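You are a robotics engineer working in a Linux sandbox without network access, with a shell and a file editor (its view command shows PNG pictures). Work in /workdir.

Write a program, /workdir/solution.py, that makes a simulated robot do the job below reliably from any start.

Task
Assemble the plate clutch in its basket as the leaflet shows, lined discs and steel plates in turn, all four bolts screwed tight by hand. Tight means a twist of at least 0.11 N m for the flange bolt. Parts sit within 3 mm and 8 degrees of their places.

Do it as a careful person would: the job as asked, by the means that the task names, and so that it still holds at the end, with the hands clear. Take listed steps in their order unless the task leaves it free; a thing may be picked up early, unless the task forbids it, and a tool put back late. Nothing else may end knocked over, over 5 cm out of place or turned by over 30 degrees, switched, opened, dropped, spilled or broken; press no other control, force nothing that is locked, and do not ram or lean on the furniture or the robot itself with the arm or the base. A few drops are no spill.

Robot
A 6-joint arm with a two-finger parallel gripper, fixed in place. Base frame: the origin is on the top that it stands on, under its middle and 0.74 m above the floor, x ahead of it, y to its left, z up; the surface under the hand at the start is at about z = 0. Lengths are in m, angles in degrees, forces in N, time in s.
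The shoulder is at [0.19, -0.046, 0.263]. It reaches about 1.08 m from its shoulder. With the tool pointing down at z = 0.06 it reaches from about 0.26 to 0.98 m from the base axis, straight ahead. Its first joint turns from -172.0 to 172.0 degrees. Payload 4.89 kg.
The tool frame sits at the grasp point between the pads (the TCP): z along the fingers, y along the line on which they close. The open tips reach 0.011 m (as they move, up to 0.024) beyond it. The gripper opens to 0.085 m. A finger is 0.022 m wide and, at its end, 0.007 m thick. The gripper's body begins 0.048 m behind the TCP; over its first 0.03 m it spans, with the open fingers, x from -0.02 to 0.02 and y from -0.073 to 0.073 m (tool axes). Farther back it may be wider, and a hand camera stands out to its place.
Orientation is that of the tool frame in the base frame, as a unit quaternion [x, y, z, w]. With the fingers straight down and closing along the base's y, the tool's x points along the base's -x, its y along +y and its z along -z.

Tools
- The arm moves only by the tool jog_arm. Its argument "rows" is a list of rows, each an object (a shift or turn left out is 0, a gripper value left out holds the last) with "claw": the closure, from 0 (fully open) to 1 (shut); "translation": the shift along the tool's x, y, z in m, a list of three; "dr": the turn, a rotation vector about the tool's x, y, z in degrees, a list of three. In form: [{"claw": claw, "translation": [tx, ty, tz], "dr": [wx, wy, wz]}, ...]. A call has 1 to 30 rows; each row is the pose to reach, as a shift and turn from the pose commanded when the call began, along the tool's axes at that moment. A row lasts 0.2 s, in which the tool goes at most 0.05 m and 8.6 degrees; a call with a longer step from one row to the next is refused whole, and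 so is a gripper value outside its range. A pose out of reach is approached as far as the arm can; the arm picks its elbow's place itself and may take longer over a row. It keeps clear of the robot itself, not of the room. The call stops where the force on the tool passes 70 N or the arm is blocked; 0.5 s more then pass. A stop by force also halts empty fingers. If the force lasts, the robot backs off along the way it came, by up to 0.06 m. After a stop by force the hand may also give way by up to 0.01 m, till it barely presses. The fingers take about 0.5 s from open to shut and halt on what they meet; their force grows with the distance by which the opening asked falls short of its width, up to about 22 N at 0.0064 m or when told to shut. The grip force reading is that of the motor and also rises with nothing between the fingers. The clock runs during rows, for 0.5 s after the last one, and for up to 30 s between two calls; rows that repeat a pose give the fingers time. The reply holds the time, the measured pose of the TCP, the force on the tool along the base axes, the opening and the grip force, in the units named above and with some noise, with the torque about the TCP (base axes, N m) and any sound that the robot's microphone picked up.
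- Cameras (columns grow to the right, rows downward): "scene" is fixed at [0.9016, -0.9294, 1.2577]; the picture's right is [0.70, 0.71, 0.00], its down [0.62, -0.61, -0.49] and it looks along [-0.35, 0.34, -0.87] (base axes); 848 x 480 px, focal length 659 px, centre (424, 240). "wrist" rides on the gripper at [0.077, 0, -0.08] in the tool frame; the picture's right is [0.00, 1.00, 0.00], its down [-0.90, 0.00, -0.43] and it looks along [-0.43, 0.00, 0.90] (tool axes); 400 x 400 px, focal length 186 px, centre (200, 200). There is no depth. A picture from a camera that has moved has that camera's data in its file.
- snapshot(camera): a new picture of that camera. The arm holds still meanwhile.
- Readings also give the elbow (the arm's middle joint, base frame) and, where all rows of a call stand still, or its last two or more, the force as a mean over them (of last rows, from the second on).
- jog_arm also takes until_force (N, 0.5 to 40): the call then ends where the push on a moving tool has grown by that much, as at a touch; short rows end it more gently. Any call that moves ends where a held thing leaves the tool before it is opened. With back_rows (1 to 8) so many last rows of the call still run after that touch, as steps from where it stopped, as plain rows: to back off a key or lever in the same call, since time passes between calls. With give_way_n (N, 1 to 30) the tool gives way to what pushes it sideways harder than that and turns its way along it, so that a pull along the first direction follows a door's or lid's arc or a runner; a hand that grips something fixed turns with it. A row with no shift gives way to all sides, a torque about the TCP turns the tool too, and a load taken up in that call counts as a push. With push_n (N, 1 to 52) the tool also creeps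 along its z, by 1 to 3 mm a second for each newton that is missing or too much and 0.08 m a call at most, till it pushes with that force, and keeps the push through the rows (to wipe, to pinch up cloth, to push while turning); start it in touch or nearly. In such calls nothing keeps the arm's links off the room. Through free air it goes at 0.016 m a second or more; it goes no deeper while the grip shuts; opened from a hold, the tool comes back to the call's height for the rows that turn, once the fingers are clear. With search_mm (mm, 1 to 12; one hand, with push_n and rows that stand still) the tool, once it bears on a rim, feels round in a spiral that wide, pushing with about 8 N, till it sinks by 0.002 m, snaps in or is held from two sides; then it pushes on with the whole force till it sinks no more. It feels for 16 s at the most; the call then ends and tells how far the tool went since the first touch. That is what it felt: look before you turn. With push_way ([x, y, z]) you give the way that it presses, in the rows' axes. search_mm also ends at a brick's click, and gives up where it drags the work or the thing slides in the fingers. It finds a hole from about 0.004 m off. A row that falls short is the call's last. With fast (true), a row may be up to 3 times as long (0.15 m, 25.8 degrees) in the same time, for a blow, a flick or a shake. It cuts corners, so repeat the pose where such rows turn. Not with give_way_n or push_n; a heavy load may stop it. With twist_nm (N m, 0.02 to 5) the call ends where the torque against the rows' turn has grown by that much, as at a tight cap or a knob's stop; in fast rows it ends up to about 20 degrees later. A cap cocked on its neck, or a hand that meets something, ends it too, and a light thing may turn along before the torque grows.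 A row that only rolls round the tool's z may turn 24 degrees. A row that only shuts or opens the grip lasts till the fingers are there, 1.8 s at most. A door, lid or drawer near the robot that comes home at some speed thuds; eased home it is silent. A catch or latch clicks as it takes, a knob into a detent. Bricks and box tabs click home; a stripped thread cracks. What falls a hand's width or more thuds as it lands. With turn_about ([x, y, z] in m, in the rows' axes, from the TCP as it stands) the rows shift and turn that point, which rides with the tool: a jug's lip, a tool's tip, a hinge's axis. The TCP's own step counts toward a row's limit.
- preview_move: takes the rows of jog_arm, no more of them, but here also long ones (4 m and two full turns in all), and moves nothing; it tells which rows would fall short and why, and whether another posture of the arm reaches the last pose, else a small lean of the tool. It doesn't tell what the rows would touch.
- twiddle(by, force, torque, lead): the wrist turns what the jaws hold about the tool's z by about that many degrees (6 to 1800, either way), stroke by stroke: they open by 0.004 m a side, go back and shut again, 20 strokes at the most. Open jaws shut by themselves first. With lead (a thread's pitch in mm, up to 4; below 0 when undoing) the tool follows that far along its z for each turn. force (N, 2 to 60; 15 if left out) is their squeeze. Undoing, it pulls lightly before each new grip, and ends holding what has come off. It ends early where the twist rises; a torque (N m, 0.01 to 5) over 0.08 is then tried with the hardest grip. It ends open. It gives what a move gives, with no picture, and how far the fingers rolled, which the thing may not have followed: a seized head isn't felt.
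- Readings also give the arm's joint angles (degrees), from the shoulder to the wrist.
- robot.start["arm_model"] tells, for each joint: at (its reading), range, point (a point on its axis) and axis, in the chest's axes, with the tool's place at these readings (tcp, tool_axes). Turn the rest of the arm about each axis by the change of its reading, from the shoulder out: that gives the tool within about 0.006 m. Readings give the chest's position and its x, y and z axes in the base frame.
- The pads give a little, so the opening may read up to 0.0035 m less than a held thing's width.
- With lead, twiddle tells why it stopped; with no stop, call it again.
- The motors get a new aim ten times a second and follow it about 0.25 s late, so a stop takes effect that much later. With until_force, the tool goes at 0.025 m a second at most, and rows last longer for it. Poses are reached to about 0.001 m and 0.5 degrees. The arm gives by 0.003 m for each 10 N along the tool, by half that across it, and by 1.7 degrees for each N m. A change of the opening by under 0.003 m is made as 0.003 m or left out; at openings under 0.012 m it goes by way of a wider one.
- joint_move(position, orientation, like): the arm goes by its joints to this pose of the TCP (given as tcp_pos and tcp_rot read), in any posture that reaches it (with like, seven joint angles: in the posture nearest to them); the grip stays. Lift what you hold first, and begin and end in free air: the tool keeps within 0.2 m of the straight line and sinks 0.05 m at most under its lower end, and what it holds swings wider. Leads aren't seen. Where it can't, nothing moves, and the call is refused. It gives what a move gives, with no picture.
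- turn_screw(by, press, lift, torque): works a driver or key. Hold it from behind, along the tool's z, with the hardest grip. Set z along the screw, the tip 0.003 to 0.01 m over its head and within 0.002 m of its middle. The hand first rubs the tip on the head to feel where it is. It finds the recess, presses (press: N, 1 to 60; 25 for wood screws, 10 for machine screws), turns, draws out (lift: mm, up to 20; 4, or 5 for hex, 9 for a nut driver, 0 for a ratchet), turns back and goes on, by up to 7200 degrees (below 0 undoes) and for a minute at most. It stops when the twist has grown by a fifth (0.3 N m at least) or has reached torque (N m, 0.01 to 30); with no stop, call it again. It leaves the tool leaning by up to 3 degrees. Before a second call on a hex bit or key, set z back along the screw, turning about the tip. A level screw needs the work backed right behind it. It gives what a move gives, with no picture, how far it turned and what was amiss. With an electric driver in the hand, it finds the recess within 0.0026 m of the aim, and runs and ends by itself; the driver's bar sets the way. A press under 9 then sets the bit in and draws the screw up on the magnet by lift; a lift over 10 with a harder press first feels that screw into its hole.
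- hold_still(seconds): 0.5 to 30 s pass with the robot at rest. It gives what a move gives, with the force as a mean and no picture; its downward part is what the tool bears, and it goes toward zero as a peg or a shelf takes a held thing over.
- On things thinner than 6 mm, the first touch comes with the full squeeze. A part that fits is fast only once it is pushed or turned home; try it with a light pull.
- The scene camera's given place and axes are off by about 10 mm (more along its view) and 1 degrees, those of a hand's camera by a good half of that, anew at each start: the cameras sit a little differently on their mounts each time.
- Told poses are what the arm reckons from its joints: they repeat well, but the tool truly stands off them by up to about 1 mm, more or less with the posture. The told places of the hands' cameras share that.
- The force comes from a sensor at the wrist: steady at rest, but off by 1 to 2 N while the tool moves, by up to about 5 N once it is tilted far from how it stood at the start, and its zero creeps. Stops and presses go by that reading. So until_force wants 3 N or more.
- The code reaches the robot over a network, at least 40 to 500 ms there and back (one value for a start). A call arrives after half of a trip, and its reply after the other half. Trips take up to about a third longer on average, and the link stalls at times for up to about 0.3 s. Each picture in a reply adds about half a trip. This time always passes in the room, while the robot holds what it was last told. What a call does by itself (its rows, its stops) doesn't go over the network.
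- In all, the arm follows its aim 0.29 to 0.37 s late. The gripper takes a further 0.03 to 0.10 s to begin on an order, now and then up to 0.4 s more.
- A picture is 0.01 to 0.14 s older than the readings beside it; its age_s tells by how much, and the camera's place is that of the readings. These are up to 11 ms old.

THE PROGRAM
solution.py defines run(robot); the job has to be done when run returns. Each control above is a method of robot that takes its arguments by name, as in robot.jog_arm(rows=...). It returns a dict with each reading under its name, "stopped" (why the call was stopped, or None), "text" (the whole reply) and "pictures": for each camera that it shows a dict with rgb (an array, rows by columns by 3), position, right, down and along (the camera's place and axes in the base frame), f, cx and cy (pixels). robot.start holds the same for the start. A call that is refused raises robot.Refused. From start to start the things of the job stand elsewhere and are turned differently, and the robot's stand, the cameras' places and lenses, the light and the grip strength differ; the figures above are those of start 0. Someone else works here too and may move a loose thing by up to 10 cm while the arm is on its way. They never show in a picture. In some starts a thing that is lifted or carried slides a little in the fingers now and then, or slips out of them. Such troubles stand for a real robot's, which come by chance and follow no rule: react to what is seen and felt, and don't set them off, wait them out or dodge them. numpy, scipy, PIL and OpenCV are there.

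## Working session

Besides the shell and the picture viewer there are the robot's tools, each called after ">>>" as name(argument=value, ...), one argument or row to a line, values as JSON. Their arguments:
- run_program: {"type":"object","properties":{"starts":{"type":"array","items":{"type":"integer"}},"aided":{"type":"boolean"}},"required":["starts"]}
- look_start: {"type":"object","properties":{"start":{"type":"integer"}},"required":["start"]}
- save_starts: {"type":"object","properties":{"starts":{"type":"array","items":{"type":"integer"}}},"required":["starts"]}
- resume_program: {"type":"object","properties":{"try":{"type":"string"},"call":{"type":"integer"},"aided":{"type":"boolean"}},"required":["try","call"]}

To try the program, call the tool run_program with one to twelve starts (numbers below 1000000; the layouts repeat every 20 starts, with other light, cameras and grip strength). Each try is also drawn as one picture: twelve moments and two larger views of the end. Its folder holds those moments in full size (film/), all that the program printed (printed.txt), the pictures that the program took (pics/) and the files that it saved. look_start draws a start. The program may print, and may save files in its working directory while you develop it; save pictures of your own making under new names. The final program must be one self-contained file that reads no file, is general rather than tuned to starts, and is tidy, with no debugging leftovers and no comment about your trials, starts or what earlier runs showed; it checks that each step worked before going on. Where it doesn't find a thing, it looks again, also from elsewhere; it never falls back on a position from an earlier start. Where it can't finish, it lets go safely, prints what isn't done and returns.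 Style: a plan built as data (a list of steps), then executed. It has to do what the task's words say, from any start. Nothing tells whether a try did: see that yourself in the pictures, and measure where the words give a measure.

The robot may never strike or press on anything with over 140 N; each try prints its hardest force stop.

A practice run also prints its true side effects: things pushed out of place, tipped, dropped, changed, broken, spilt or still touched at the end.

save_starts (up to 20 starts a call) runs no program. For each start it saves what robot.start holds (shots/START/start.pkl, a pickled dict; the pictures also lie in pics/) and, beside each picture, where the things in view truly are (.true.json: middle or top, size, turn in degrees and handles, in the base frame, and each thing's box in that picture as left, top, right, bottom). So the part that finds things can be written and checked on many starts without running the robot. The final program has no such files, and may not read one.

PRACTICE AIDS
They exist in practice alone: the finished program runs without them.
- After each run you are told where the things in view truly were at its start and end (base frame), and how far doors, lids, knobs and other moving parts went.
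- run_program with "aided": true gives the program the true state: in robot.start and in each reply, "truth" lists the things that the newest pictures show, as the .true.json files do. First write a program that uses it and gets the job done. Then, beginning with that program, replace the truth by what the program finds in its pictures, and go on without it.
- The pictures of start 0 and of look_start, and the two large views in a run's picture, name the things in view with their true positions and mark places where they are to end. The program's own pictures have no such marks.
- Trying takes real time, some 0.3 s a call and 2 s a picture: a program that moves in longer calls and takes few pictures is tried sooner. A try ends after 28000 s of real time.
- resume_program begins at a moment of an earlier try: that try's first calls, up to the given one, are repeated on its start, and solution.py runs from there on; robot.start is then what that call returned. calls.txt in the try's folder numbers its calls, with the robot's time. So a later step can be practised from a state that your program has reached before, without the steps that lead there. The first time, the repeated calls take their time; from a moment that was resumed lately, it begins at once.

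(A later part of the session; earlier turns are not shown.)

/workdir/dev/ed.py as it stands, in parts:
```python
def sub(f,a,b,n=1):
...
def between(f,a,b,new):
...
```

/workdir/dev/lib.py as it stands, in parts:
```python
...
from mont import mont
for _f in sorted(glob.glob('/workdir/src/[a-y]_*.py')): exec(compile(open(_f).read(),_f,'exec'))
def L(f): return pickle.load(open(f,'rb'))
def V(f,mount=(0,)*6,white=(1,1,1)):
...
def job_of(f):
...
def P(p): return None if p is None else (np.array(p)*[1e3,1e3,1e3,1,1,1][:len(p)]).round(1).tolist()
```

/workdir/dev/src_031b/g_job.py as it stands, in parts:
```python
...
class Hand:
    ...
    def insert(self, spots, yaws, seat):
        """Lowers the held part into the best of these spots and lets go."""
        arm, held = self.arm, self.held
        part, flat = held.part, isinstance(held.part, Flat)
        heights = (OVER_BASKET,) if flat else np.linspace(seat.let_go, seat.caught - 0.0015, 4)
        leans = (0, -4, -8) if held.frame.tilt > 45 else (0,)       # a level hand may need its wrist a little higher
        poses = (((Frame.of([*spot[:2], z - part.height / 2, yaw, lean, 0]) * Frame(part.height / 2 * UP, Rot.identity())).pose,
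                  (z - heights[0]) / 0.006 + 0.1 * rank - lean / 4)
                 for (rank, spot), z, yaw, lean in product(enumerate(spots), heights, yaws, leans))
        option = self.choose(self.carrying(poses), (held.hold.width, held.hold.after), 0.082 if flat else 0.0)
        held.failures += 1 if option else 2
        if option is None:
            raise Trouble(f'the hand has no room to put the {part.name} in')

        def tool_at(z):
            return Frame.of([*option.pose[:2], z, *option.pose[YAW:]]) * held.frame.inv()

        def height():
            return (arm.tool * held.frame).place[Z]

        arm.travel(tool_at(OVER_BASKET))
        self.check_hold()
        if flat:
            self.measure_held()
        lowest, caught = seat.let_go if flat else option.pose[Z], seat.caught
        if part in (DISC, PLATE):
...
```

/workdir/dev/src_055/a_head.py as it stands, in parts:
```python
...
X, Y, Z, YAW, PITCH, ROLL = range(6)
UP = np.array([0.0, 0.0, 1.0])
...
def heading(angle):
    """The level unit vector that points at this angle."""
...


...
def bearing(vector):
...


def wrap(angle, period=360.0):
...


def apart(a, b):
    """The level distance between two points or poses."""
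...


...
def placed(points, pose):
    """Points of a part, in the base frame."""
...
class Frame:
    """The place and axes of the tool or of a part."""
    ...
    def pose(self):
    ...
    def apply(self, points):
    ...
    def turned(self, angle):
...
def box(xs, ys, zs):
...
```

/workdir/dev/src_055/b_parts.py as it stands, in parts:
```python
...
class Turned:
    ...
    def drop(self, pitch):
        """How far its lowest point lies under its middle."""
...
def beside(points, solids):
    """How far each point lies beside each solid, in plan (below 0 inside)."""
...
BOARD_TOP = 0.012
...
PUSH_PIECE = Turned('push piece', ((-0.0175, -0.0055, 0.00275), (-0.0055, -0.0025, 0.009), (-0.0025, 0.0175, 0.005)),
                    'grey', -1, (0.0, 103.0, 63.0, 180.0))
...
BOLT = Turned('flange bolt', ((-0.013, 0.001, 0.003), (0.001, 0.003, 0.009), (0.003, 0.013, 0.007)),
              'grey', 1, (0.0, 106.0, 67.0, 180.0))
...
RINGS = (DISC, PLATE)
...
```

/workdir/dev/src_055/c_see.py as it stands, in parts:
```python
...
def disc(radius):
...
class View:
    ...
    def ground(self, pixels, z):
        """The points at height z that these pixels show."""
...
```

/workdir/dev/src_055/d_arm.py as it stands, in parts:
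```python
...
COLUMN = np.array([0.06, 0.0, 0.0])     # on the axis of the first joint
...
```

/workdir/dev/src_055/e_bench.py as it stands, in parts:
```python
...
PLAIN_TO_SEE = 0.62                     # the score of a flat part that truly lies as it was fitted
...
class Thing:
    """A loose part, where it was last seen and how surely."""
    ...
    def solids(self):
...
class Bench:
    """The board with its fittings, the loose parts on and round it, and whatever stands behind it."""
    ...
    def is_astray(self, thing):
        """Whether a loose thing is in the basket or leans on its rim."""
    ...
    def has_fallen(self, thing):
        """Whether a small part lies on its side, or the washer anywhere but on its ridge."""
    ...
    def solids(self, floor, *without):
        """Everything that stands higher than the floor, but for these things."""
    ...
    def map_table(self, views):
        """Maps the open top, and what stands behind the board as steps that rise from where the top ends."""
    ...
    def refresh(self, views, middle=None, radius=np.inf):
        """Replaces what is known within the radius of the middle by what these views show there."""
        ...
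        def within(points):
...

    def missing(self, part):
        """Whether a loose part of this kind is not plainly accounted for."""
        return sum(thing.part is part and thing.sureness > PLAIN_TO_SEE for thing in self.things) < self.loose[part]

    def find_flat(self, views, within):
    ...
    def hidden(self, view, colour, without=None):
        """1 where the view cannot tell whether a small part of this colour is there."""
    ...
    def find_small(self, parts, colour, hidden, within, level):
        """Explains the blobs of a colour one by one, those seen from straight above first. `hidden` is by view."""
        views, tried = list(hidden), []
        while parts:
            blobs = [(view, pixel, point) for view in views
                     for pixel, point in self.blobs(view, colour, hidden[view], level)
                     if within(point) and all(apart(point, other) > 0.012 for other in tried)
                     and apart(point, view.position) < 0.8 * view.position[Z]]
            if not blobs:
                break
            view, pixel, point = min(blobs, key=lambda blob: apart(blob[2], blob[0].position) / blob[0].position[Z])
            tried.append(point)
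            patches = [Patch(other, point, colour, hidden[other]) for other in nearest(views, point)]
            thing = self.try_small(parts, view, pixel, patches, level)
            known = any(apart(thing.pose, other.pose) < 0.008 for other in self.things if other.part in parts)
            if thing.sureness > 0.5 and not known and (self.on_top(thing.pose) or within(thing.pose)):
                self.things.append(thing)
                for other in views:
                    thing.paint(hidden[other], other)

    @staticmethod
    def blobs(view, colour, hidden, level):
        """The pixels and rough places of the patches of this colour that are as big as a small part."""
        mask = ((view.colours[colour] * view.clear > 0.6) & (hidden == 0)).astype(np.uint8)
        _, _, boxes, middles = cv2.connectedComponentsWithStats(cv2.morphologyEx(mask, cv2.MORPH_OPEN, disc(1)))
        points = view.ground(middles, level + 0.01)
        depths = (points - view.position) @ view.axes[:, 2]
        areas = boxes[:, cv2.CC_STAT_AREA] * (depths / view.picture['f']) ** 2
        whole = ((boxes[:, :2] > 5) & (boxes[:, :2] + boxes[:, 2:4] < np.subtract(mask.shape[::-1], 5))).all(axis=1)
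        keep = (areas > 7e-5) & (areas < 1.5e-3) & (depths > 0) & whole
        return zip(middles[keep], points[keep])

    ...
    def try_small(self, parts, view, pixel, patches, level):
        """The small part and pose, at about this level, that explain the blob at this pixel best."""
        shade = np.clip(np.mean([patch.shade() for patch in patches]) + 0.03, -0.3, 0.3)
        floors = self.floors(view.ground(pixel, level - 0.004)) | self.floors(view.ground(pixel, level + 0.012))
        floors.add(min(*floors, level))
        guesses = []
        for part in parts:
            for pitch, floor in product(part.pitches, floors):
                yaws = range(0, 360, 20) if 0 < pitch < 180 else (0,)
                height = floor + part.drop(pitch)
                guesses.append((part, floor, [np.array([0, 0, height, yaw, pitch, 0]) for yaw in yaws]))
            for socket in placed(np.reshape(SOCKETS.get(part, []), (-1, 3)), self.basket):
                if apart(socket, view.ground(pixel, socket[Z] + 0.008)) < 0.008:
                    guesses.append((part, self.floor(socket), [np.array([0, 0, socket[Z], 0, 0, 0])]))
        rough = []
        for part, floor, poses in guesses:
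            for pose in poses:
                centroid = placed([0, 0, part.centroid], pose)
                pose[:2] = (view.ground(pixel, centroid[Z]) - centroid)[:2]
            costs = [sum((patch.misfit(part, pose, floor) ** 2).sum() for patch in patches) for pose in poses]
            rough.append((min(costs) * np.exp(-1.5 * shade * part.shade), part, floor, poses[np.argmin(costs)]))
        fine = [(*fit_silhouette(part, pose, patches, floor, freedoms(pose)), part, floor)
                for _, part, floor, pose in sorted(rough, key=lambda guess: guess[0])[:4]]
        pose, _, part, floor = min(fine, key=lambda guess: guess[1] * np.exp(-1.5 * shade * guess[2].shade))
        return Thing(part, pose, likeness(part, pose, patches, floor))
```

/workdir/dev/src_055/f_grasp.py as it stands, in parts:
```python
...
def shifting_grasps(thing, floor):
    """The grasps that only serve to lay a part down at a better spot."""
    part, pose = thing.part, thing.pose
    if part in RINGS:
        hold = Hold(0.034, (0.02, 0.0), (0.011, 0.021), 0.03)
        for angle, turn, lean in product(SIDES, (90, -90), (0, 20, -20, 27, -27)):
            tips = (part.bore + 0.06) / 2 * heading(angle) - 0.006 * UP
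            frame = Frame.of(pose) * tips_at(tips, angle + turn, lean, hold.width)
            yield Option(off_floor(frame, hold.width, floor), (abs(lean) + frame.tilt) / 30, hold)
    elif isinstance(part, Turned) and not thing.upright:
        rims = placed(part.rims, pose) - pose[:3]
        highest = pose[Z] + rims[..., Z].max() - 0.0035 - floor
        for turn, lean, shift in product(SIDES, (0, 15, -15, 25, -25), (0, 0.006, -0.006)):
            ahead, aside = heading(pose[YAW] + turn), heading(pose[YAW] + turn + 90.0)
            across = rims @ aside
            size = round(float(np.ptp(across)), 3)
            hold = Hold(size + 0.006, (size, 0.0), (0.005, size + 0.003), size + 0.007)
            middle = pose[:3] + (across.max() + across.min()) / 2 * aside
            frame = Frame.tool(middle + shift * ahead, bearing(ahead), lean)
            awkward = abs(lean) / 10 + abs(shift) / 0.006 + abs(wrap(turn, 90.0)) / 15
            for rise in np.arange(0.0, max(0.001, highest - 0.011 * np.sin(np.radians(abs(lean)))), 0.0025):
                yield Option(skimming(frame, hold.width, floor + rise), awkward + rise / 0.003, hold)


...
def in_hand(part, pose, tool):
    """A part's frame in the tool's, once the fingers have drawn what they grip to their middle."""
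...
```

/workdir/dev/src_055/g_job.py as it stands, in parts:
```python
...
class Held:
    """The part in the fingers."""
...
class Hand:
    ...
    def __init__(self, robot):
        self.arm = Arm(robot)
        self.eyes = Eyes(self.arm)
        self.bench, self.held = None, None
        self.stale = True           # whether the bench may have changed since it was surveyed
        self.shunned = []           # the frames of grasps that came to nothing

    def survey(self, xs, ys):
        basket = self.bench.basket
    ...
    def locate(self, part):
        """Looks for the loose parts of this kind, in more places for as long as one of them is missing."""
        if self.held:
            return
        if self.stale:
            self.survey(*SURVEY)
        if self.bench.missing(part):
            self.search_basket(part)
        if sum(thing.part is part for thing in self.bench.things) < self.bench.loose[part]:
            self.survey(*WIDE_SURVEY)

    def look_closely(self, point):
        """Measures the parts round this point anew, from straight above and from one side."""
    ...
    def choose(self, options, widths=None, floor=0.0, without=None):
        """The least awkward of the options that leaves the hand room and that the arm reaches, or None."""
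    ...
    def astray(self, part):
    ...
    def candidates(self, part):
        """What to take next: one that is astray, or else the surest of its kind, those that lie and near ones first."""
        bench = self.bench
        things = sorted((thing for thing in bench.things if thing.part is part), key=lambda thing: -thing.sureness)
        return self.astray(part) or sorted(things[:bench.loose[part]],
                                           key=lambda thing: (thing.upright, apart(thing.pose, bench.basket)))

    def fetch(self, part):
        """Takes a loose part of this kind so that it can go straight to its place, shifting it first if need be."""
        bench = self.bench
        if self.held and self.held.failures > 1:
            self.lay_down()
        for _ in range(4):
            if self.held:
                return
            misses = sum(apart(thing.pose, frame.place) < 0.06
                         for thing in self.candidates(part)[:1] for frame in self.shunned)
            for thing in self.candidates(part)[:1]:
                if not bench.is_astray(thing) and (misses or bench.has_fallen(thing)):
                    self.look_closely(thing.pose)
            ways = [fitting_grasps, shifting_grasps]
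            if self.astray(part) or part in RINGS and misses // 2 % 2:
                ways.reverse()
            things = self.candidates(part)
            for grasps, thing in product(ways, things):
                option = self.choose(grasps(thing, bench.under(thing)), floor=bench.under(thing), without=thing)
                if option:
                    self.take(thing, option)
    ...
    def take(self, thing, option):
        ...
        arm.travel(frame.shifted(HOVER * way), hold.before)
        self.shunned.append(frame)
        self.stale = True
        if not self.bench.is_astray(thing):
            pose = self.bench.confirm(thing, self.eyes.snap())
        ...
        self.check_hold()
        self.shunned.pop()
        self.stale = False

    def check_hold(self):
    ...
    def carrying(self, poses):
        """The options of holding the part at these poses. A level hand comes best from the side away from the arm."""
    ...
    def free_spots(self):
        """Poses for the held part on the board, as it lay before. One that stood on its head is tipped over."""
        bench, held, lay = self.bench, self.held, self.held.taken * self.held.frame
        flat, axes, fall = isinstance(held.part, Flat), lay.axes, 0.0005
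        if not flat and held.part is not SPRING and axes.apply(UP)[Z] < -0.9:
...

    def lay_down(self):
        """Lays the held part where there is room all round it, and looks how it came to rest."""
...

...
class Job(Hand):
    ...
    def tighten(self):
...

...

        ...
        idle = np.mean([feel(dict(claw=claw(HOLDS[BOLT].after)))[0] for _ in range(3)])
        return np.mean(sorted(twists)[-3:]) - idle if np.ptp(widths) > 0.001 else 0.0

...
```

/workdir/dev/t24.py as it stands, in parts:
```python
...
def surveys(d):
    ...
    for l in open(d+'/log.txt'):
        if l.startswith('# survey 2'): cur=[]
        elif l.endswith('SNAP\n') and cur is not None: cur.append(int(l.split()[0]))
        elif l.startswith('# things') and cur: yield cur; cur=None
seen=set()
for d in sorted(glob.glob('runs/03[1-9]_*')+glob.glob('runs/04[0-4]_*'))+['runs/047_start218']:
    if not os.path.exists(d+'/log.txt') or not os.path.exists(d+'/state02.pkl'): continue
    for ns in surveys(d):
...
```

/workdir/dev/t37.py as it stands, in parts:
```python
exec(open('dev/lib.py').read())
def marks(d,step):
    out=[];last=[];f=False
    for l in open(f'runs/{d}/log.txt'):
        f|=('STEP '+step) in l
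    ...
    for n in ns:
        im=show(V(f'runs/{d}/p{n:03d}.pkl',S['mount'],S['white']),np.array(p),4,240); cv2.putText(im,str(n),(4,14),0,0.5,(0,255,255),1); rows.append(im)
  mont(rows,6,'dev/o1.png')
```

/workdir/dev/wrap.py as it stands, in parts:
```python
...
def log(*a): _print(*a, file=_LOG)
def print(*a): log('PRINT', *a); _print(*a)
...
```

```bash
cd /workdir; python3 - <<'E'
exec(open('dev/ed.py').read())
between('e_bench.py','''            blobs = [(view, pixel, point) for view in views''','''            tried.append(point)''','''            blobs = [((neck, apart(point, view.position) / view.position[Z]), view, pixel, point)
                     for view, neck in product(views, (1, 3))
                     for pixel, point in self.blobs(view, colour, hidden[view], level, neck)
                     if within(point) and all(apart(point, other) > 0.012 for other in tried)
                     and apart(point, view.position) < 0.8 * view.position[Z]]
            if not blobs:
                break
            _, view, pixel, point = min(blobs, key=lambda blob: blob[0])
''')
sub('e_bench.py','''    def blobs(view, colour, hidden, level):
        """The pixels and rough places of the patches of this colour that are as big as a small part."""
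''','''    def blobs(view, colour, hidden, level, neck):
        """The pixels and rough places of the patches of this colour that are as big as a small part. Patches are
        parted where they are narrower than the neck, a radius in pixels."""
''')
sub('e_bench.py','''cv2.morphologyEx(mask, cv2.MORPH_OPEN, disc(1)))
        points''','''cv2.morphologyEx(mask, cv2.MORPH_OPEN, disc(neck)))
        points''')
between('e_bench.py','''        for part, floor, poses in guesses:''','''            costs = [sum(''','''        for part, floor, poses in guesses:
            spots = [(pose, placed(along * UP, pose)) for pose in poses for along in (part.centroid, 0.007)]
            poses = [pose + [*(view.ground(pixel, spot[Z]) - spot)[:2], 0, 0, 0, 0] for pose, spot in spots]
''')
sub('e_bench.py','''"""The small part and pose, at about this level, that explain the blob at this pixel best."""''','''"""The small part and pose, at about this level, that explain the blob at this pixel best, whole or by its head."""''')
sub('e_bench.py','''that explain the blob at this pixel best, whole or by its head."""''','''that best explain the blob: as all of it, or its head."""''')
between('g_job.py','''            misses = sum(apart(thing.pose''','''            for grasps, thing in product(ways, things):''','''            for thing in self.candidates(part)[:1]:
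                missed = any(apart(thing.pose, frame.place) < 0.06 for frame in self.shunned)
                if not bench.is_astray(thing) and (missed or bench.has_fallen(thing)):
                    self.look_closely(thing.pose)
                if not self.candidates(part):
                    bench.things.append(thing)
            things, ways = self.candidates(part), [fitting_grasps, shifting_grasps]
            if self.misses // 2 % 2 != any(part in RINGS or not thing.upright for thing in self.astray(part)):
                ways.reverse()
''')
sub('g_job.py','''        """Takes a loose part of this kind so that it can go straight to its place, shifting it first if need be."""
''','''        """Takes a loose part of this kind so that it can go straight to its place, shifting it first if need be.
        After two misses the other of these ways is preferred."""
''')
sub('g_job.py','''        self.shunned = []           # the frames of grasps that came to nothing
''','''        self.shunned = []           # the frames of grasps that came to nothing
        self.misses = 0             # how many of them in a row
''')
sub('g_job.py','''        self.shunned.append(frame)
        self.stale = True
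''','''        self.shunned.append(frame)
        self.stale, self.misses = True, self.misses + 1
''')
sub('g_job.py','''        self.shunned.pop()
        self.stale = False
''','''        self.shunned.pop()
        self.stale, self.misses = False, 0
''')
sub('f_grasp.py','''    elif isinstance(part, Turned) and not thing.upright:''','''    elif isinstance(part, Turned):''')
between('g_job.py','''        flat, axes, fall = isinstance(held.part, Flat), lay.axes, 0.0005''','''    def lay_down(self):''','''        part, flat = held.part, isinstance(held.part, Flat)
        on_head = part in (BOLT, PUSH_PIECE) and lay.axes.apply(UP)[Z] < -0.9
        spots = placed(box(np.arange(0.02, 0.2, 0.02), np.arange(-0.36, 0.37, 0.02), (BOARD_TOP,)), bench.basket)
        rooms = beside(spots, bench.solids(BOARD_TOP)).min(axis=1) - (part.radius if flat else 0.0)
        for rank, (tip, fall) in enumerate(((55, 0.005), (45, 0.009)) if on_head else ((0, 0.0005), (0, 0.004))):
            axes = Rot.from_rotvec(tip * heading(held.taken.side - 90.0), degrees=True) * lay.axes
            axis = axes.apply(UP)
            rest = part.height / 2 if flat else part.drop(np.degrees(np.arccos(np.clip(axis[Z], -1, 1))))
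            facing = bearing(axis) if abs(axis[Z]) < 0.9 else held.taken.side
            for (spot, room), turn in product(zip(spots, rooms), (0, 45, -45, 90, -90)):
                if room > 0.005 and apart(spot, COLUMN) > 0.33:
                    yield (Frame(spot + (rest + fall) * UP, axes).turned(bench.basket[YAW] + turn - facing).pose,
                           max(0.0, 0.04 - room) / 0.005 + apart(spot, lay.place) / 0.3 + abs(turn) / 90 + 3 * rank)

''')
sub('g_job.py','''sorted(twists)[-3:]''','''sorted(twists)[-2:]''')
E
awk 'length>120{print FILENAME": "FNR}' src/*.py
cat > dev/t40.py <<'E'
exec(open('dev/t37.py').read().split("if __name__")[0])
import time
d='055_start236'; j=job_of(f'runs/{d}/state19.pkl'); b=j.bench; b.things=[]
for k,ns in marks(d,'flange bolt 4')[:20]:
    if k!='near': continue
    vs=[V(f'runs/{d}/p{n:03d}.pkl',j.eyes.mount,j.eyes.white) for n in ns]
    b.things=[]; b.refresh(vs,np.array([.228,-.198,.013,0,0,0]),0.03); print(ns,[(P(t.pose),round(t.sureness,2)) for t in b.things])
t=Thing(BOLT,np.array([.2279,-.1962,.013,0,180,0])); b.things=[]
for o in [o for o in shifting_grasps(t,0.0) if abs(wrap(o.frame.side-180))<1 and o.awkward<4][::2]:
    j.held=Held(BOLT,in_hand(BOLT,t.pose,o.frame),o.hold,o.frame); t0=time.time()
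    r=j.choose(j.carrying(j.free_spots()),(o.hold.width,o.hold.after),BOARD_TOP)
    print(round(o.frame.tilt),P(o.frame.place),r and (round(r.awkward,1),round(r.frame.tilt)),'%.1fs'%(time.time()-t0))
E
cat > dev/t41.py <<'E'
import sys
SRC=sys.argv[1]
exec(open('dev/lib.py').read().replace('/workdir/src/',f'/workdir/{SRC}/'))
import time
for d in sorted(glob.glob('runs/055_*')+glob.glob('runs/047_*')+glob.glob('runs/045_*')):
    ns=[];f=False
    for l in open(d+'/log.txt'):
        f|=l.startswith('# survey')
        if l.startswith('# things'): break
        if f and l.strip().endswith('SNAP'): ns.append(int(l.split()[0]))
    S=L(d+'/state02.pkl') if os.path.exists(d+'/state02.pkl') else None
    if not S: continue
    vs=[V(f'{d}/p{n:03d}.pkl',S['mount'],S['white']) for n in ns]
    b=Bench(S['basket']); b.map_table(vs); t0=time.time(); b.refresh(vs)
    for t in sorted(b.things,key=lambda t:(t.part.name,round(t.pose[0]*100),round(t.pose[1]*100))): print(d[5:],t.part.name,*np.rint(P(t.pose)[:5]).astype(int),'%.1f'%t.sureness)
    print(d,'%.1fs'%(time.time()-t0),file=sys.stderr)
E
python3 dev/t40.py; python3 dev/t41.py dev/src_055 > /tmp/old.txt 2>/tmp/old.err & python3 dev/t41.py src > /tmp/new.txt 2>/tmp/new.err; wait; diff /tmp/old.txt /tmp/new.txt | grep "^[<>]"; wc -l /tmp/old.txt /tmp/new.txt; tail -3 /tmp/old.err /tmp/new.err
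```

```text
[624, 627] [([224.5, -201.0, 10.5, 51.0, 106.1, 0.0], 0.67)]
[660, 663] [([224.5, -200.9, 10.5, 51.5, 106.0, 0.0], 0.67)]
[704, 707] [([224.5, -201.7, 10.4, 48.1, 106.2, 0.0], 0.71)]
[749, 752] [([224.9, -201.6, 10.5, 46.6, 106.3, 0.0], 0.73)]
[781, 784] [([225.0, -201.7, 10.6, 47.1, 106.3, 0.0], 0.71)]
[813, 816] [([224.9, -201.7, 10.5, 47.2, 106.3, 0.0], 0.71)]
[852, 855] [([224.8, -201.6, 10.7, 46.5, 106.2, 0.0], 0.72)]
[882, 885] [([224.9, -201.4, 10.5, 46.8, 106.2, 0.0], 0.7)]
[928, 931] [([224.5, -202.0, 10.4, 47.3, 106.2, 0.0], 0.68)]
[972, 975] [([224.7, -202.4, 10.5, 46.5, 106.2, 0.0], 0.71)]
[998, 1001] [([224.7, -202.8, 10.6, 47.5, 106.4, 0.0], 0.72)]
[1030, 1033] [([224.6, -202.5, 10.7, 46.9, 106.2, 0.0], 0.72)]
[1062, 1065] [([224.7, -202.5, 10.4, 46.7, 106.3, 0.0], 0.72)]
0 [227.9, -196.2, 25.0] (2.7, 55) 0.2s
0 [227.9, -196.2, 30.0] (2.7, 55) 0.2s
0 [227.9, -196.2, 35.0] (2.7, 55) 0.2s
0 [221.9, -196.2, 27.5] (2.8, 55) 0.2s
0 [221.9, -196.2, 32.5] (2.7, 55) 0.2s
0 [233.9, -196.2, 27.5] (5.7, 45) 0.3s
0 [233.9, -196.2, 32.5] (2.7, 55) 0.2s
15 [223.5, -196.2, 29.5] (np.float64(2.7), 40) 0.2s
15 [218.1, -196.2, 27.0] (np.float64(2.7), 40) 0.2s
15 [230.1, -196.2, 27.0] (4.3, 30) 0.3s
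15 [231.7, -196.2, 27.0] (2.7, 70) 0.2s
15 [233.0, -196.2, 32.0] (2.7, 70) 0.2s
15 [226.3, -196.2, 29.5] (2.7, 70) 0.2s
15 [238.3, -196.2, 29.5] (2.7, 70) 0.2s
25 [220.0, -196.2, 29.8] (1.1, 30) 0.2s
25 [227.2, -196.2, 27.3] (1.1, 30) 0.2s
25 [235.8, -196.2, 29.8] (5.7, 70) 0.3s
25 [240.6, -196.2, 27.3] (5.7, 70) 0.3s
< 045_start201 spring 374 -524 27 0 0 0.7
> 045_start201 spring 373 -524 27 0 0 0.7
< 045_start206 spring 375 -526 27 0 0 0.6
> 045_start206 spring 374 -526 27 0 0 0.6
> 045_start208 push piece 399 100 10 302 62 0.6
> 047_start215 push piece 415 149 10 299 62 0.7
> 047_start218 flange bolt 222 -235 11 259 106 0.6
< 055_start236 flange bolt 227 -198 13 0 180 0.6
> 055_start236 flange bolt 224 -204 10 63 106 0.6
> 055_start236 push piece 417 149 10 301 62 0.6
  323 /tmp/old.txt
  327 /tmp/new.txt
  650 totaltail: option used in invalid context -- 3
```

```bash
cd /workdir; python3 - <<'E'
exec(open('dev/ed.py').read())
sub('e_bench.py','''                     for view, neck in product(views, (1, 3))
''','''                     for view, neck in product(views, (1, 3) if any(map(self.lacks, parts)) else (1,))
''')
sub('e_bench.py','''    def missing(self, part):
        """Whether a loose part of this kind is not plainly accounted for."""
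        return sum(thing.part is part and thing.sureness > PLAIN_TO_SEE for thing in self.things) < self.loose[part]
''','''    def lacks(self, part, sureness=0.0):
        """Whether a loose part of this kind has not been seen at least so surely."""
        return sum(thing.part is part and thing.sureness > sureness for thing in self.things) < self.loose[part]

    def missing(self, part):
        return self.lacks(part, PLAIN_TO_SEE)
''')
sub('g_job.py','''        if sum(thing.part is part for thing in self.bench.things) < self.bench.loose[part]:
''','''        if self.bench.lacks(part):
''')
between('g_job.py','''        bench = self.bench
        things = sorted((thing for thing in bench.things if thing.part is part), key=lambda thing: -thing.sureness)''','''    def fetch(self, part):''','''        def doubt(thing):
            return 0.04 * sum(apart(thing.pose, frame.place) < 0.03 for frame in self.shunned) - thing.sureness

        things = sorted((thing for thing in self.bench.things if thing.part is part), key=doubt)
        return self.astray(part) or sorted(things[:self.bench.loose[part]],
                                           key=lambda thing: (thing.upright, apart(thing.pose, self.bench.basket)))

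''')
E
awk 'length>120{print FILENAME": "FNR}' src/*.py
python3 dev/t40.py 2>&1 | head -4 & python3 dev/t41.py src > /tmp/new.txt 2>/tmp/new.err; wait; diff /tmp/old.txt /tmp/new.txt | grep "^[<>]"; wc -l /tmp/old.txt /tmp/new.txt; tail -n 3 /tmp/old.err /tmp/new.err
cat > dev/res55.py <<'E'
import os as _os, re as _re
_START = int(_re.search(r'start(\d+)', _os.getcwd()).group(1))
_old_load = _load
def _load(job, f):
    k = _old_load(job, f); job.stale = True; return k
_K = {236: 19, 237: 17}[_START]
RESUME, UNTIL = f'/workdir/runs/055_start{_START}/state{_K:02d}.pkl', _K + 1
E
dev/build.sh "$(cat dev/res55.py)"
```

```text
[624, 627] [([224.5, -201.0, 10.5, 51.0, 106.1, 0.0], 0.67)]
[660, 663] [([224.5, -200.9, 10.5, 51.5, 106.0, 0.0], 0.67)]
[704, 707] [([224.5, -201.7, 10.4, 48.1, 106.2, 0.0], 0.71)]
[749, 752] [([224.9, -201.6, 10.5, 46.6, 106.3, 0.0], 0.73)]
< 045_start201 spring 374 -524 27 0 0 0.7
> 045_start201 spring 373 -524 27 0 0 0.7
< 045_start206 spring 375 -526 27 0 0 0.6
> 045_start206 spring 374 -526 27 0 0 0.6
< 055_start236 flange bolt 227 -198 13 0 180 0.6
> 055_start236 flange bolt 224 -204 10 63 106 0.6
  323 /tmp/old.txt
  323 /tmp/new.txt
  646 total
==> /tmp/old.err <==
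runs/055_start229 3.2s
runs/055_start236 3.3s
runs/055_start237 4.8s

==> /tmp/new.err <==
runs/055_start229 3.4s
runs/055_start236 3.4s
runs/055_start237 5.3s
2154 solution.py
```

>>> resume_program(
  try="055_start236",
  call=585,
)

```text
start 236: the program ran to its end; ended at 1392 s after 229 calls; force stops 0; side effects: none; picture: runs/056_start236/film.png
truly, at the start (base frame, m): centre washer middle [0.547, -0.33, 0.021], turned 90.0 degrees; splined centre middle [0.517, -0.435, 0.032], turned 90.0 degrees; lined disc middle [0.337, -0.576, 0.026], turned 90.0 degrees; toothed steel plate middle [0.337, -0.154, 0.025], turned 90.0 degrees; lined disc middle [0.337, -0.72, 0.026], turned 90.0 degrees; toothed steel plate middle [0.337, -0.01, 0.025], turned 90.0 degrees; lined disc middle [0.507, -0.576, 0.026], turned 90.0 degrees; toothed steel plate middle [0.507, -0.154, 0.025], turned 90.0 degrees; lined disc middle [0.507, -0.72, 0.026], turned 90.0 degrees; push piece middle [0.535, -0.286, 0.03], turned -165.0 degrees; spring cover middle [0.507, -0.01, 0.027], turned 90.0 degrees; blue spring middle [0.395, -0.481, 0.027], turned -102.0 degrees; blue spring middle [0.485, -0.343, 0.027], turned 171.0 degrees; blue spring middle [0.447, -0.346, 0.027], turned 165.0 degrees; blue spring middle [0.28, -0.475, 0.027], turned 90.0 degrees; flange bolt middle [0.495, -0.306, 0.022], turned -44.0 degrees
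truly, at the end (base frame, m): lined disc middle [0.346, -0.365, 0.067], turned 90.0 degrees; push piece middle [0.346, -0.365, 0.073], turned 121.0 degrees; spring cover middle [0.346, -0.365, 0.073], turned 90.0 degrees; flange bolt middle [0.327, -0.384, 0.088], turned -92.0 degrees; flange bolt middle [0.366, -0.346, 0.088], turned 67.0 degrees; flange bolt middle [0.327, -0.346, 0.088], turned 68.0 degrees; flange bolt middle [0.365, -0.384, 0.088], turned 78.0 degrees; plate clutch leaflet middle [0.112, -0.374, 0.133], turned 88.0 degrees; basket on its holder middle [0.346, -0.365, 0.046], turned 90.0 degrees; plate clutch board middle [0.422, -0.365, 0.014], turned 90.0 degrees
flange bolt 4: the fingers met something on the way to the flange bolt
flange bolt 4: the fingers met something on the way to the flange bolt
flange bolt 4: the fingers met something on the way to the flange bolt
A bolt is tightened with 0.18 N m.
LEFT [] time 1392.0
```

>>> resume_program(
  try="055_start237",
  call=389,
)

```text
start 237: the program ran to its end; ended at 817 s after 71 calls; force stops 0; side effects: none; picture: runs/057_start237/film.png
truly, at the start (base frame, m): centre washer middle [0.447, -0.38, 0.021], turned 90.0 degrees; splined centre middle [0.437, -0.475, 0.032], turned -3.0 degrees; lined disc middle [0.237, -0.626, 0.026], turned 90.0 degrees; toothed steel plate middle [0.237, -0.204, 0.025], turned 90.0 degrees; lined disc middle [0.237, -0.77, 0.026], turned 90.0 degrees; toothed steel plate middle [0.237, -0.06, 0.025], turned 90.0 degrees; lined disc middle [0.407, -0.626, 0.026], turned 90.0 degrees; toothed steel plate middle [0.407, -0.204, 0.025], turned 90.0 degrees; lined disc middle [0.407, -0.77, 0.026], turned 90.0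 degrees; push piece middle [0.38, -0.355, 0.03], turned -70.0 degrees; spring cover middle [0.407, -0.06, 0.027], turned 90.0 degrees; blue spring middle [0.324, -0.525, 0.027], turned 90.0 degrees; blue spring middle [0.276, -0.525, 0.027], turned 90.0 degrees; blue spring middle [0.161, -0.532, 0.027], turned -24.0 degrees; blue spring middle [0.344, -0.426, 0.027], turned -80.0 degrees; flange bolt middle [0.344, -0.305, 0.026], turned 90.0 degrees
truly, at the end (base frame, m): splined centre middle [0.247, -0.415, 0.068], turned -1.0 degrees; lined disc middle [0.247, -0.415, 0.067], turned 90.0 degrees; push piece middle [0.247, -0.415, 0.073], turned -70.0 degrees; spring cover middle [0.247, -0.415, 0.073], turned 89.0 degrees; blue spring middle [0.267, -0.396, 0.075], turned 120.0 degrees; blue spring middle [0.265, -0.434, 0.075], turned -56.0 degrees; flange bolt middle [0.344, -0.305, 0.026], turned 90.0 degrees; flange bolt middle [0.296, -0.305, 0.026], turned 90.0 degrees; flange bolt middle [0.228, -0.396, 0.088], turned 21.0 degrees; flange bolt middle [0.228, -0.434, 0.088], turned 47.0 degrees; basket on its holder middle [0.247, -0.415, 0.046], turned 90.0 degrees; plate clutch leaflet middle [-0.004, -0.495, 0.133], turned 88.0 degrees; plate clutch board middle [0.322, -0.415, 0.014], turned 90.0 degrees
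A bolt is tightened with 0.36 N m.
LEFT [] time 816.4
```

```bash
cd /workdir; for d in 056_start236 057_start237; do grep "^#\|PRINT\|stopped" runs/$d/log.txt | grep -v "# centre\|# check\|survey\|closely\|search\|astray"| cut -c1-170 | head -40; done; ls -la --time-style=full-iso runs/056_start236 runs/057_start237 | grep "log.txt\|film.png\|state\|p0[01]" | head -20; uptime; ps aux --sort=-%cpu | head -4 | cut -c1-150; df -h /workdir | tail -1
```

```text
#### STEP flange bolt 4 0
# things e bolt [225, -205, 10, 64, 106] 0.51
# near [('flange bolt', array([ 224.4, -201.2,   10.5,   53.2,  106. ,    0. ]), 0.68, '')]
# take flange bolt [ 224.4 -201.2   10.5   53.2  106.     0. ] awk 5.0 side -22 tilt 15 room 3.6
# confirm [ 224.4 -201.2   10.5   53.2  106.     0. ] 
35 t1056 8 until=4.0 [ 230.9 -203.    42.1] s-22 l15 j133 F [0.9, 0.7, -0.3] Tz 0.05 w34.5 g0 stopped in row 8: the force on the tool changed by as much as was aske
PRINT flange bolt 4: the fingers met something on the way to the flange bolt
# things e bolt [223, -204, 10, 59, 106] 0.58
# near [('flange bolt', array([ 224.2, -201.1,   10.6,   51.1,  106.2,    0. ]), 0.72, '')]
# take flange bolt [ 224.2 -201.1   10.6   51.1  106.2    0. ] awk 5.2 side 156 tilt 25 room 3.1
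# confirm [ 224.2 -201.1   10.6   51.1  106.2    0. ] 
73 t1107 7 until=4.0 [ 233.8 -204.6   37.4] s156 l25 j-38 F [1.4, 0.4, -0.3] Tz 0.07 w34.5 g0 stopped in row 7: the force on the tool changed by as much as was aske
PRINT flange bolt 4: the fingers met something on the way to the flange bolt
# things e bolt [223, -204, 10, 57, 106] 0.59
# near [('flange bolt', array([ 223.9, -201.1,   10.7,   50.1,  106.1,    0. ]), 0.72, '')]
# take flange bolt [ 223.9 -201.1   10.7   50.1  106.1    0. ] awk 6.0 side 20 tilt 15 room 3.8
# confirm [ 223.9 -201.1   10.7   50.1  106.1    0. ] 
110 t1160 8 until=4.0 [ 229.6 -197.2   40.3] s20 l15 j95 F [0.6, 0.2, -0.1] Tz 0.0 w26.7 g0 stopped in row 8: the force on the tool changed by as much as was aske
PRINT flange bolt 4: the fingers met something on the way to the flange bolt
# things e bolt [223, -204, 10, 55, 106] 0.61
# near [('flange bolt', array([ 224.1, -201.1,   10.6,   50. ,  106.1,    0. ]), 0.72, '')]
# take flange bolt [ 224.1 -201.1   10.6   50.   106.1    0. ] awk 5.3 side -10 tilt 25 room 2.9
# confirm [ 224.1 -201.1   10.6   50.   106.1    0. ] 
# lay down
# near [('flange bolt', array([ 402. , -121.2,   21.5,  323.6,  105.3,    0. ]), 0.77, '')]
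# near [('flange bolt', array([ 402.1, -121. ,   21.3,  323.6,  105.4,    0. ]), 0.77, '')]
# take flange bolt [ 402.1 -121.    21.3  323.6  105.4    0. ] awk 1.0 side -28 tilt 8 room 10.0
# confirm [ 402.1 -121.    21.3  323.6  105.4    0. ] 
# insert flange bolt [-16.3  -0.   18.9   0.   82.6   0. ]
184 t1279 9 until=3.5 [ 379.6 -399.6  115.2] s135 l83 j2 F [3.9, 3.7, -3.6] Tz 0.7 w14.8 g19 stopped in row 5: the force on the tool changed by as much as was aske
186 t1282 7 until=5.0 [ 380.2 -399.3  109.9] s135 l83 j2 F [4.0, 3.5, -2.7] Tz 0.65 w14.8 g19 stopped in row 7: the force on the tool changed by as much as was aske
# inserted
207 t1363 14 push_=2 twist=0.1 [ 365.2 -384.8  116.8] s84 l0 j28 F [1.3, 0.2, 0.0] Tz -0.14 w13.3 g23 stopped in row 10: the torque grew by the amount asked; the commande
# tight 0.17666666666666667
PRINT A bolt is tightened with 0.18 N m.
PRINT LEFT [] time 1392.0
#### STEP flange bolt 2 0
# things e bolt [297, -305, 26, 0, 0] 0.84 | e bolt [200, -305, 25, 0, 0] 0.74 | e bolt [345, -305, 26, 0, 0] 0.86
# take flange bolt [ 200.2 -305.4   25.     0.     0.     0. ] awk 0.0 side 0 tilt 0 room 6.7
# confirm [ 199.7 -304.4   25.     0.     0.     0. ] 
# insert flange bolt [ -0.1  -0.   29.3 180.   -0.  180. ]
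# inserted
49 t785 14 push_=2 twist=0.1 [ 227.9 -434.2  116.6] s83 l0 j11 F [0.0, -1.9, -0.2] Tz -0.11 w13.0 g41 stopped in row 9: the torque grew by the amount asked; the commanded
# tight 0.35833333333333334
PRINT A bolt is tightened with 0.36 N m.
PRINT LEFT [] time 816.4
-rw-r--r--   1 agent agent 1626035 1970-01-01 00:00:00.000000000 +0000 film.png
-rw-r--r--   1 agent agent   16478 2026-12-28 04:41:35.175216109 +0000 log.txt
-rw-r--r--   1 agent agent  480637 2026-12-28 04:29:28.923009118 +0000 p003.pkl
-rw-r--r--   1 agent agent  480637 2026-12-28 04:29:33.098325582 +0000 p005.pkl
-rw-r--r--   1 agent agent  480637 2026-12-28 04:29:36.842354380 +0000 p007.pkl
-rw-r--r--   1 agent agent  480637 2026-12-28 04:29:40.732683319 +0000 p009.pkl
-rw-r--r--   1 agent agent  480637 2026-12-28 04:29:43.279516650 +0000 p011.pkl
-rw-r--r--   1 agent agent  480637 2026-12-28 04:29:46.946398646 +0000 p013.pkl
-rw-r--r--   1 agent agent  480637 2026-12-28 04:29:50.172603481 +0000 p015.pkl
-rw-r--r--   1 agent agent  480637 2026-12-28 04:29:53.730264333 +0000 p017.pkl
-rw-r--r--   1 agent agent  480637 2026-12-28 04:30:00.119675615 +0000 p019.pkl
-rw-r--r--   1 agent agent  217320 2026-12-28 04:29:22.988831746 +0000 state19.pkl
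-rw-r--r--   1 agent agent 1445831 1970-01-01 00:00:00.000000000 +0000 film.png
-rw-r--r--   1 agent agent    5784 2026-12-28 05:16:11.295438485 +0000 log.txt
-rw-r--r--   1 agent agent  480637 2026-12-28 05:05:58.657947281 +0000 p002.pkl
-rw-r--r--   1 agent agent  480637 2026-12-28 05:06:02.862932691 +0000 p004.pkl
-rw-r--r--   1 agent agent  480637 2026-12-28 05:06:06.831211402 +0000 p006.pkl
-rw-r--r--   1 agent agent  480637 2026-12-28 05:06:10.732067150 +0000 p008.pkl
-rw-r--r--   1 agent agent  480637 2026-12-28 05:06:14.355567542 +0000 p010.pkl
-rw-r--r--   1 agent agent  480637 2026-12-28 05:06:18.191271744 +0000 p012.pkl
 05:17:30 up 19:52,  0 users,  load average: 0.02, 0.01, 0.00
USER       PID %CPU %MEM    VSZ   RSS TTY      STAT START   TIME COMMAND
root         1  0.4  0.3  67768 14464 ?        S<Ll Dec27   4:47 /process_api --firecracker-init --addr 0.0.0.0:2024 --max-ws-buffer-size 32768 --bloc
root     13849  0.3  0.0      0     0 ?        I    05:06   0:02 [kdamond.0]
/dev/vda        252G  8.0G   74G  10% /
```

```bash
cd /workdir && cat dev/build.sh && dev/build.sh final && wc -l solution.py && python -c "import ast;ast.parse(open('solution.py').read())" && grep -n "open(\|pickle\|truth\|import " solution.py | head -30
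```

```text
#!/bin/bash
# usage: build.sh [python line appended to the practice build] | build.sh final
cd /workdir
if [ "$1" = final ]; then cat src/*.py > solution.py; else cat src/*.py dev/wrap.py > solution.py; echo "$1" >> solution.py; fi
python3 -m py_compile solution.py && rm -rf __pycache__ && wc -l solution.py
2046 solution.py
2046 solution.py
7:from contextlib import suppress
8:from dataclasses import dataclass
9:from functools import cache, cached_property
10:from itertools import product
12:import cv2
13:import numpy as np
14:from scipy.optimize import least_squares
15:from scipy.spatial.transform import Rotation as Rot
```

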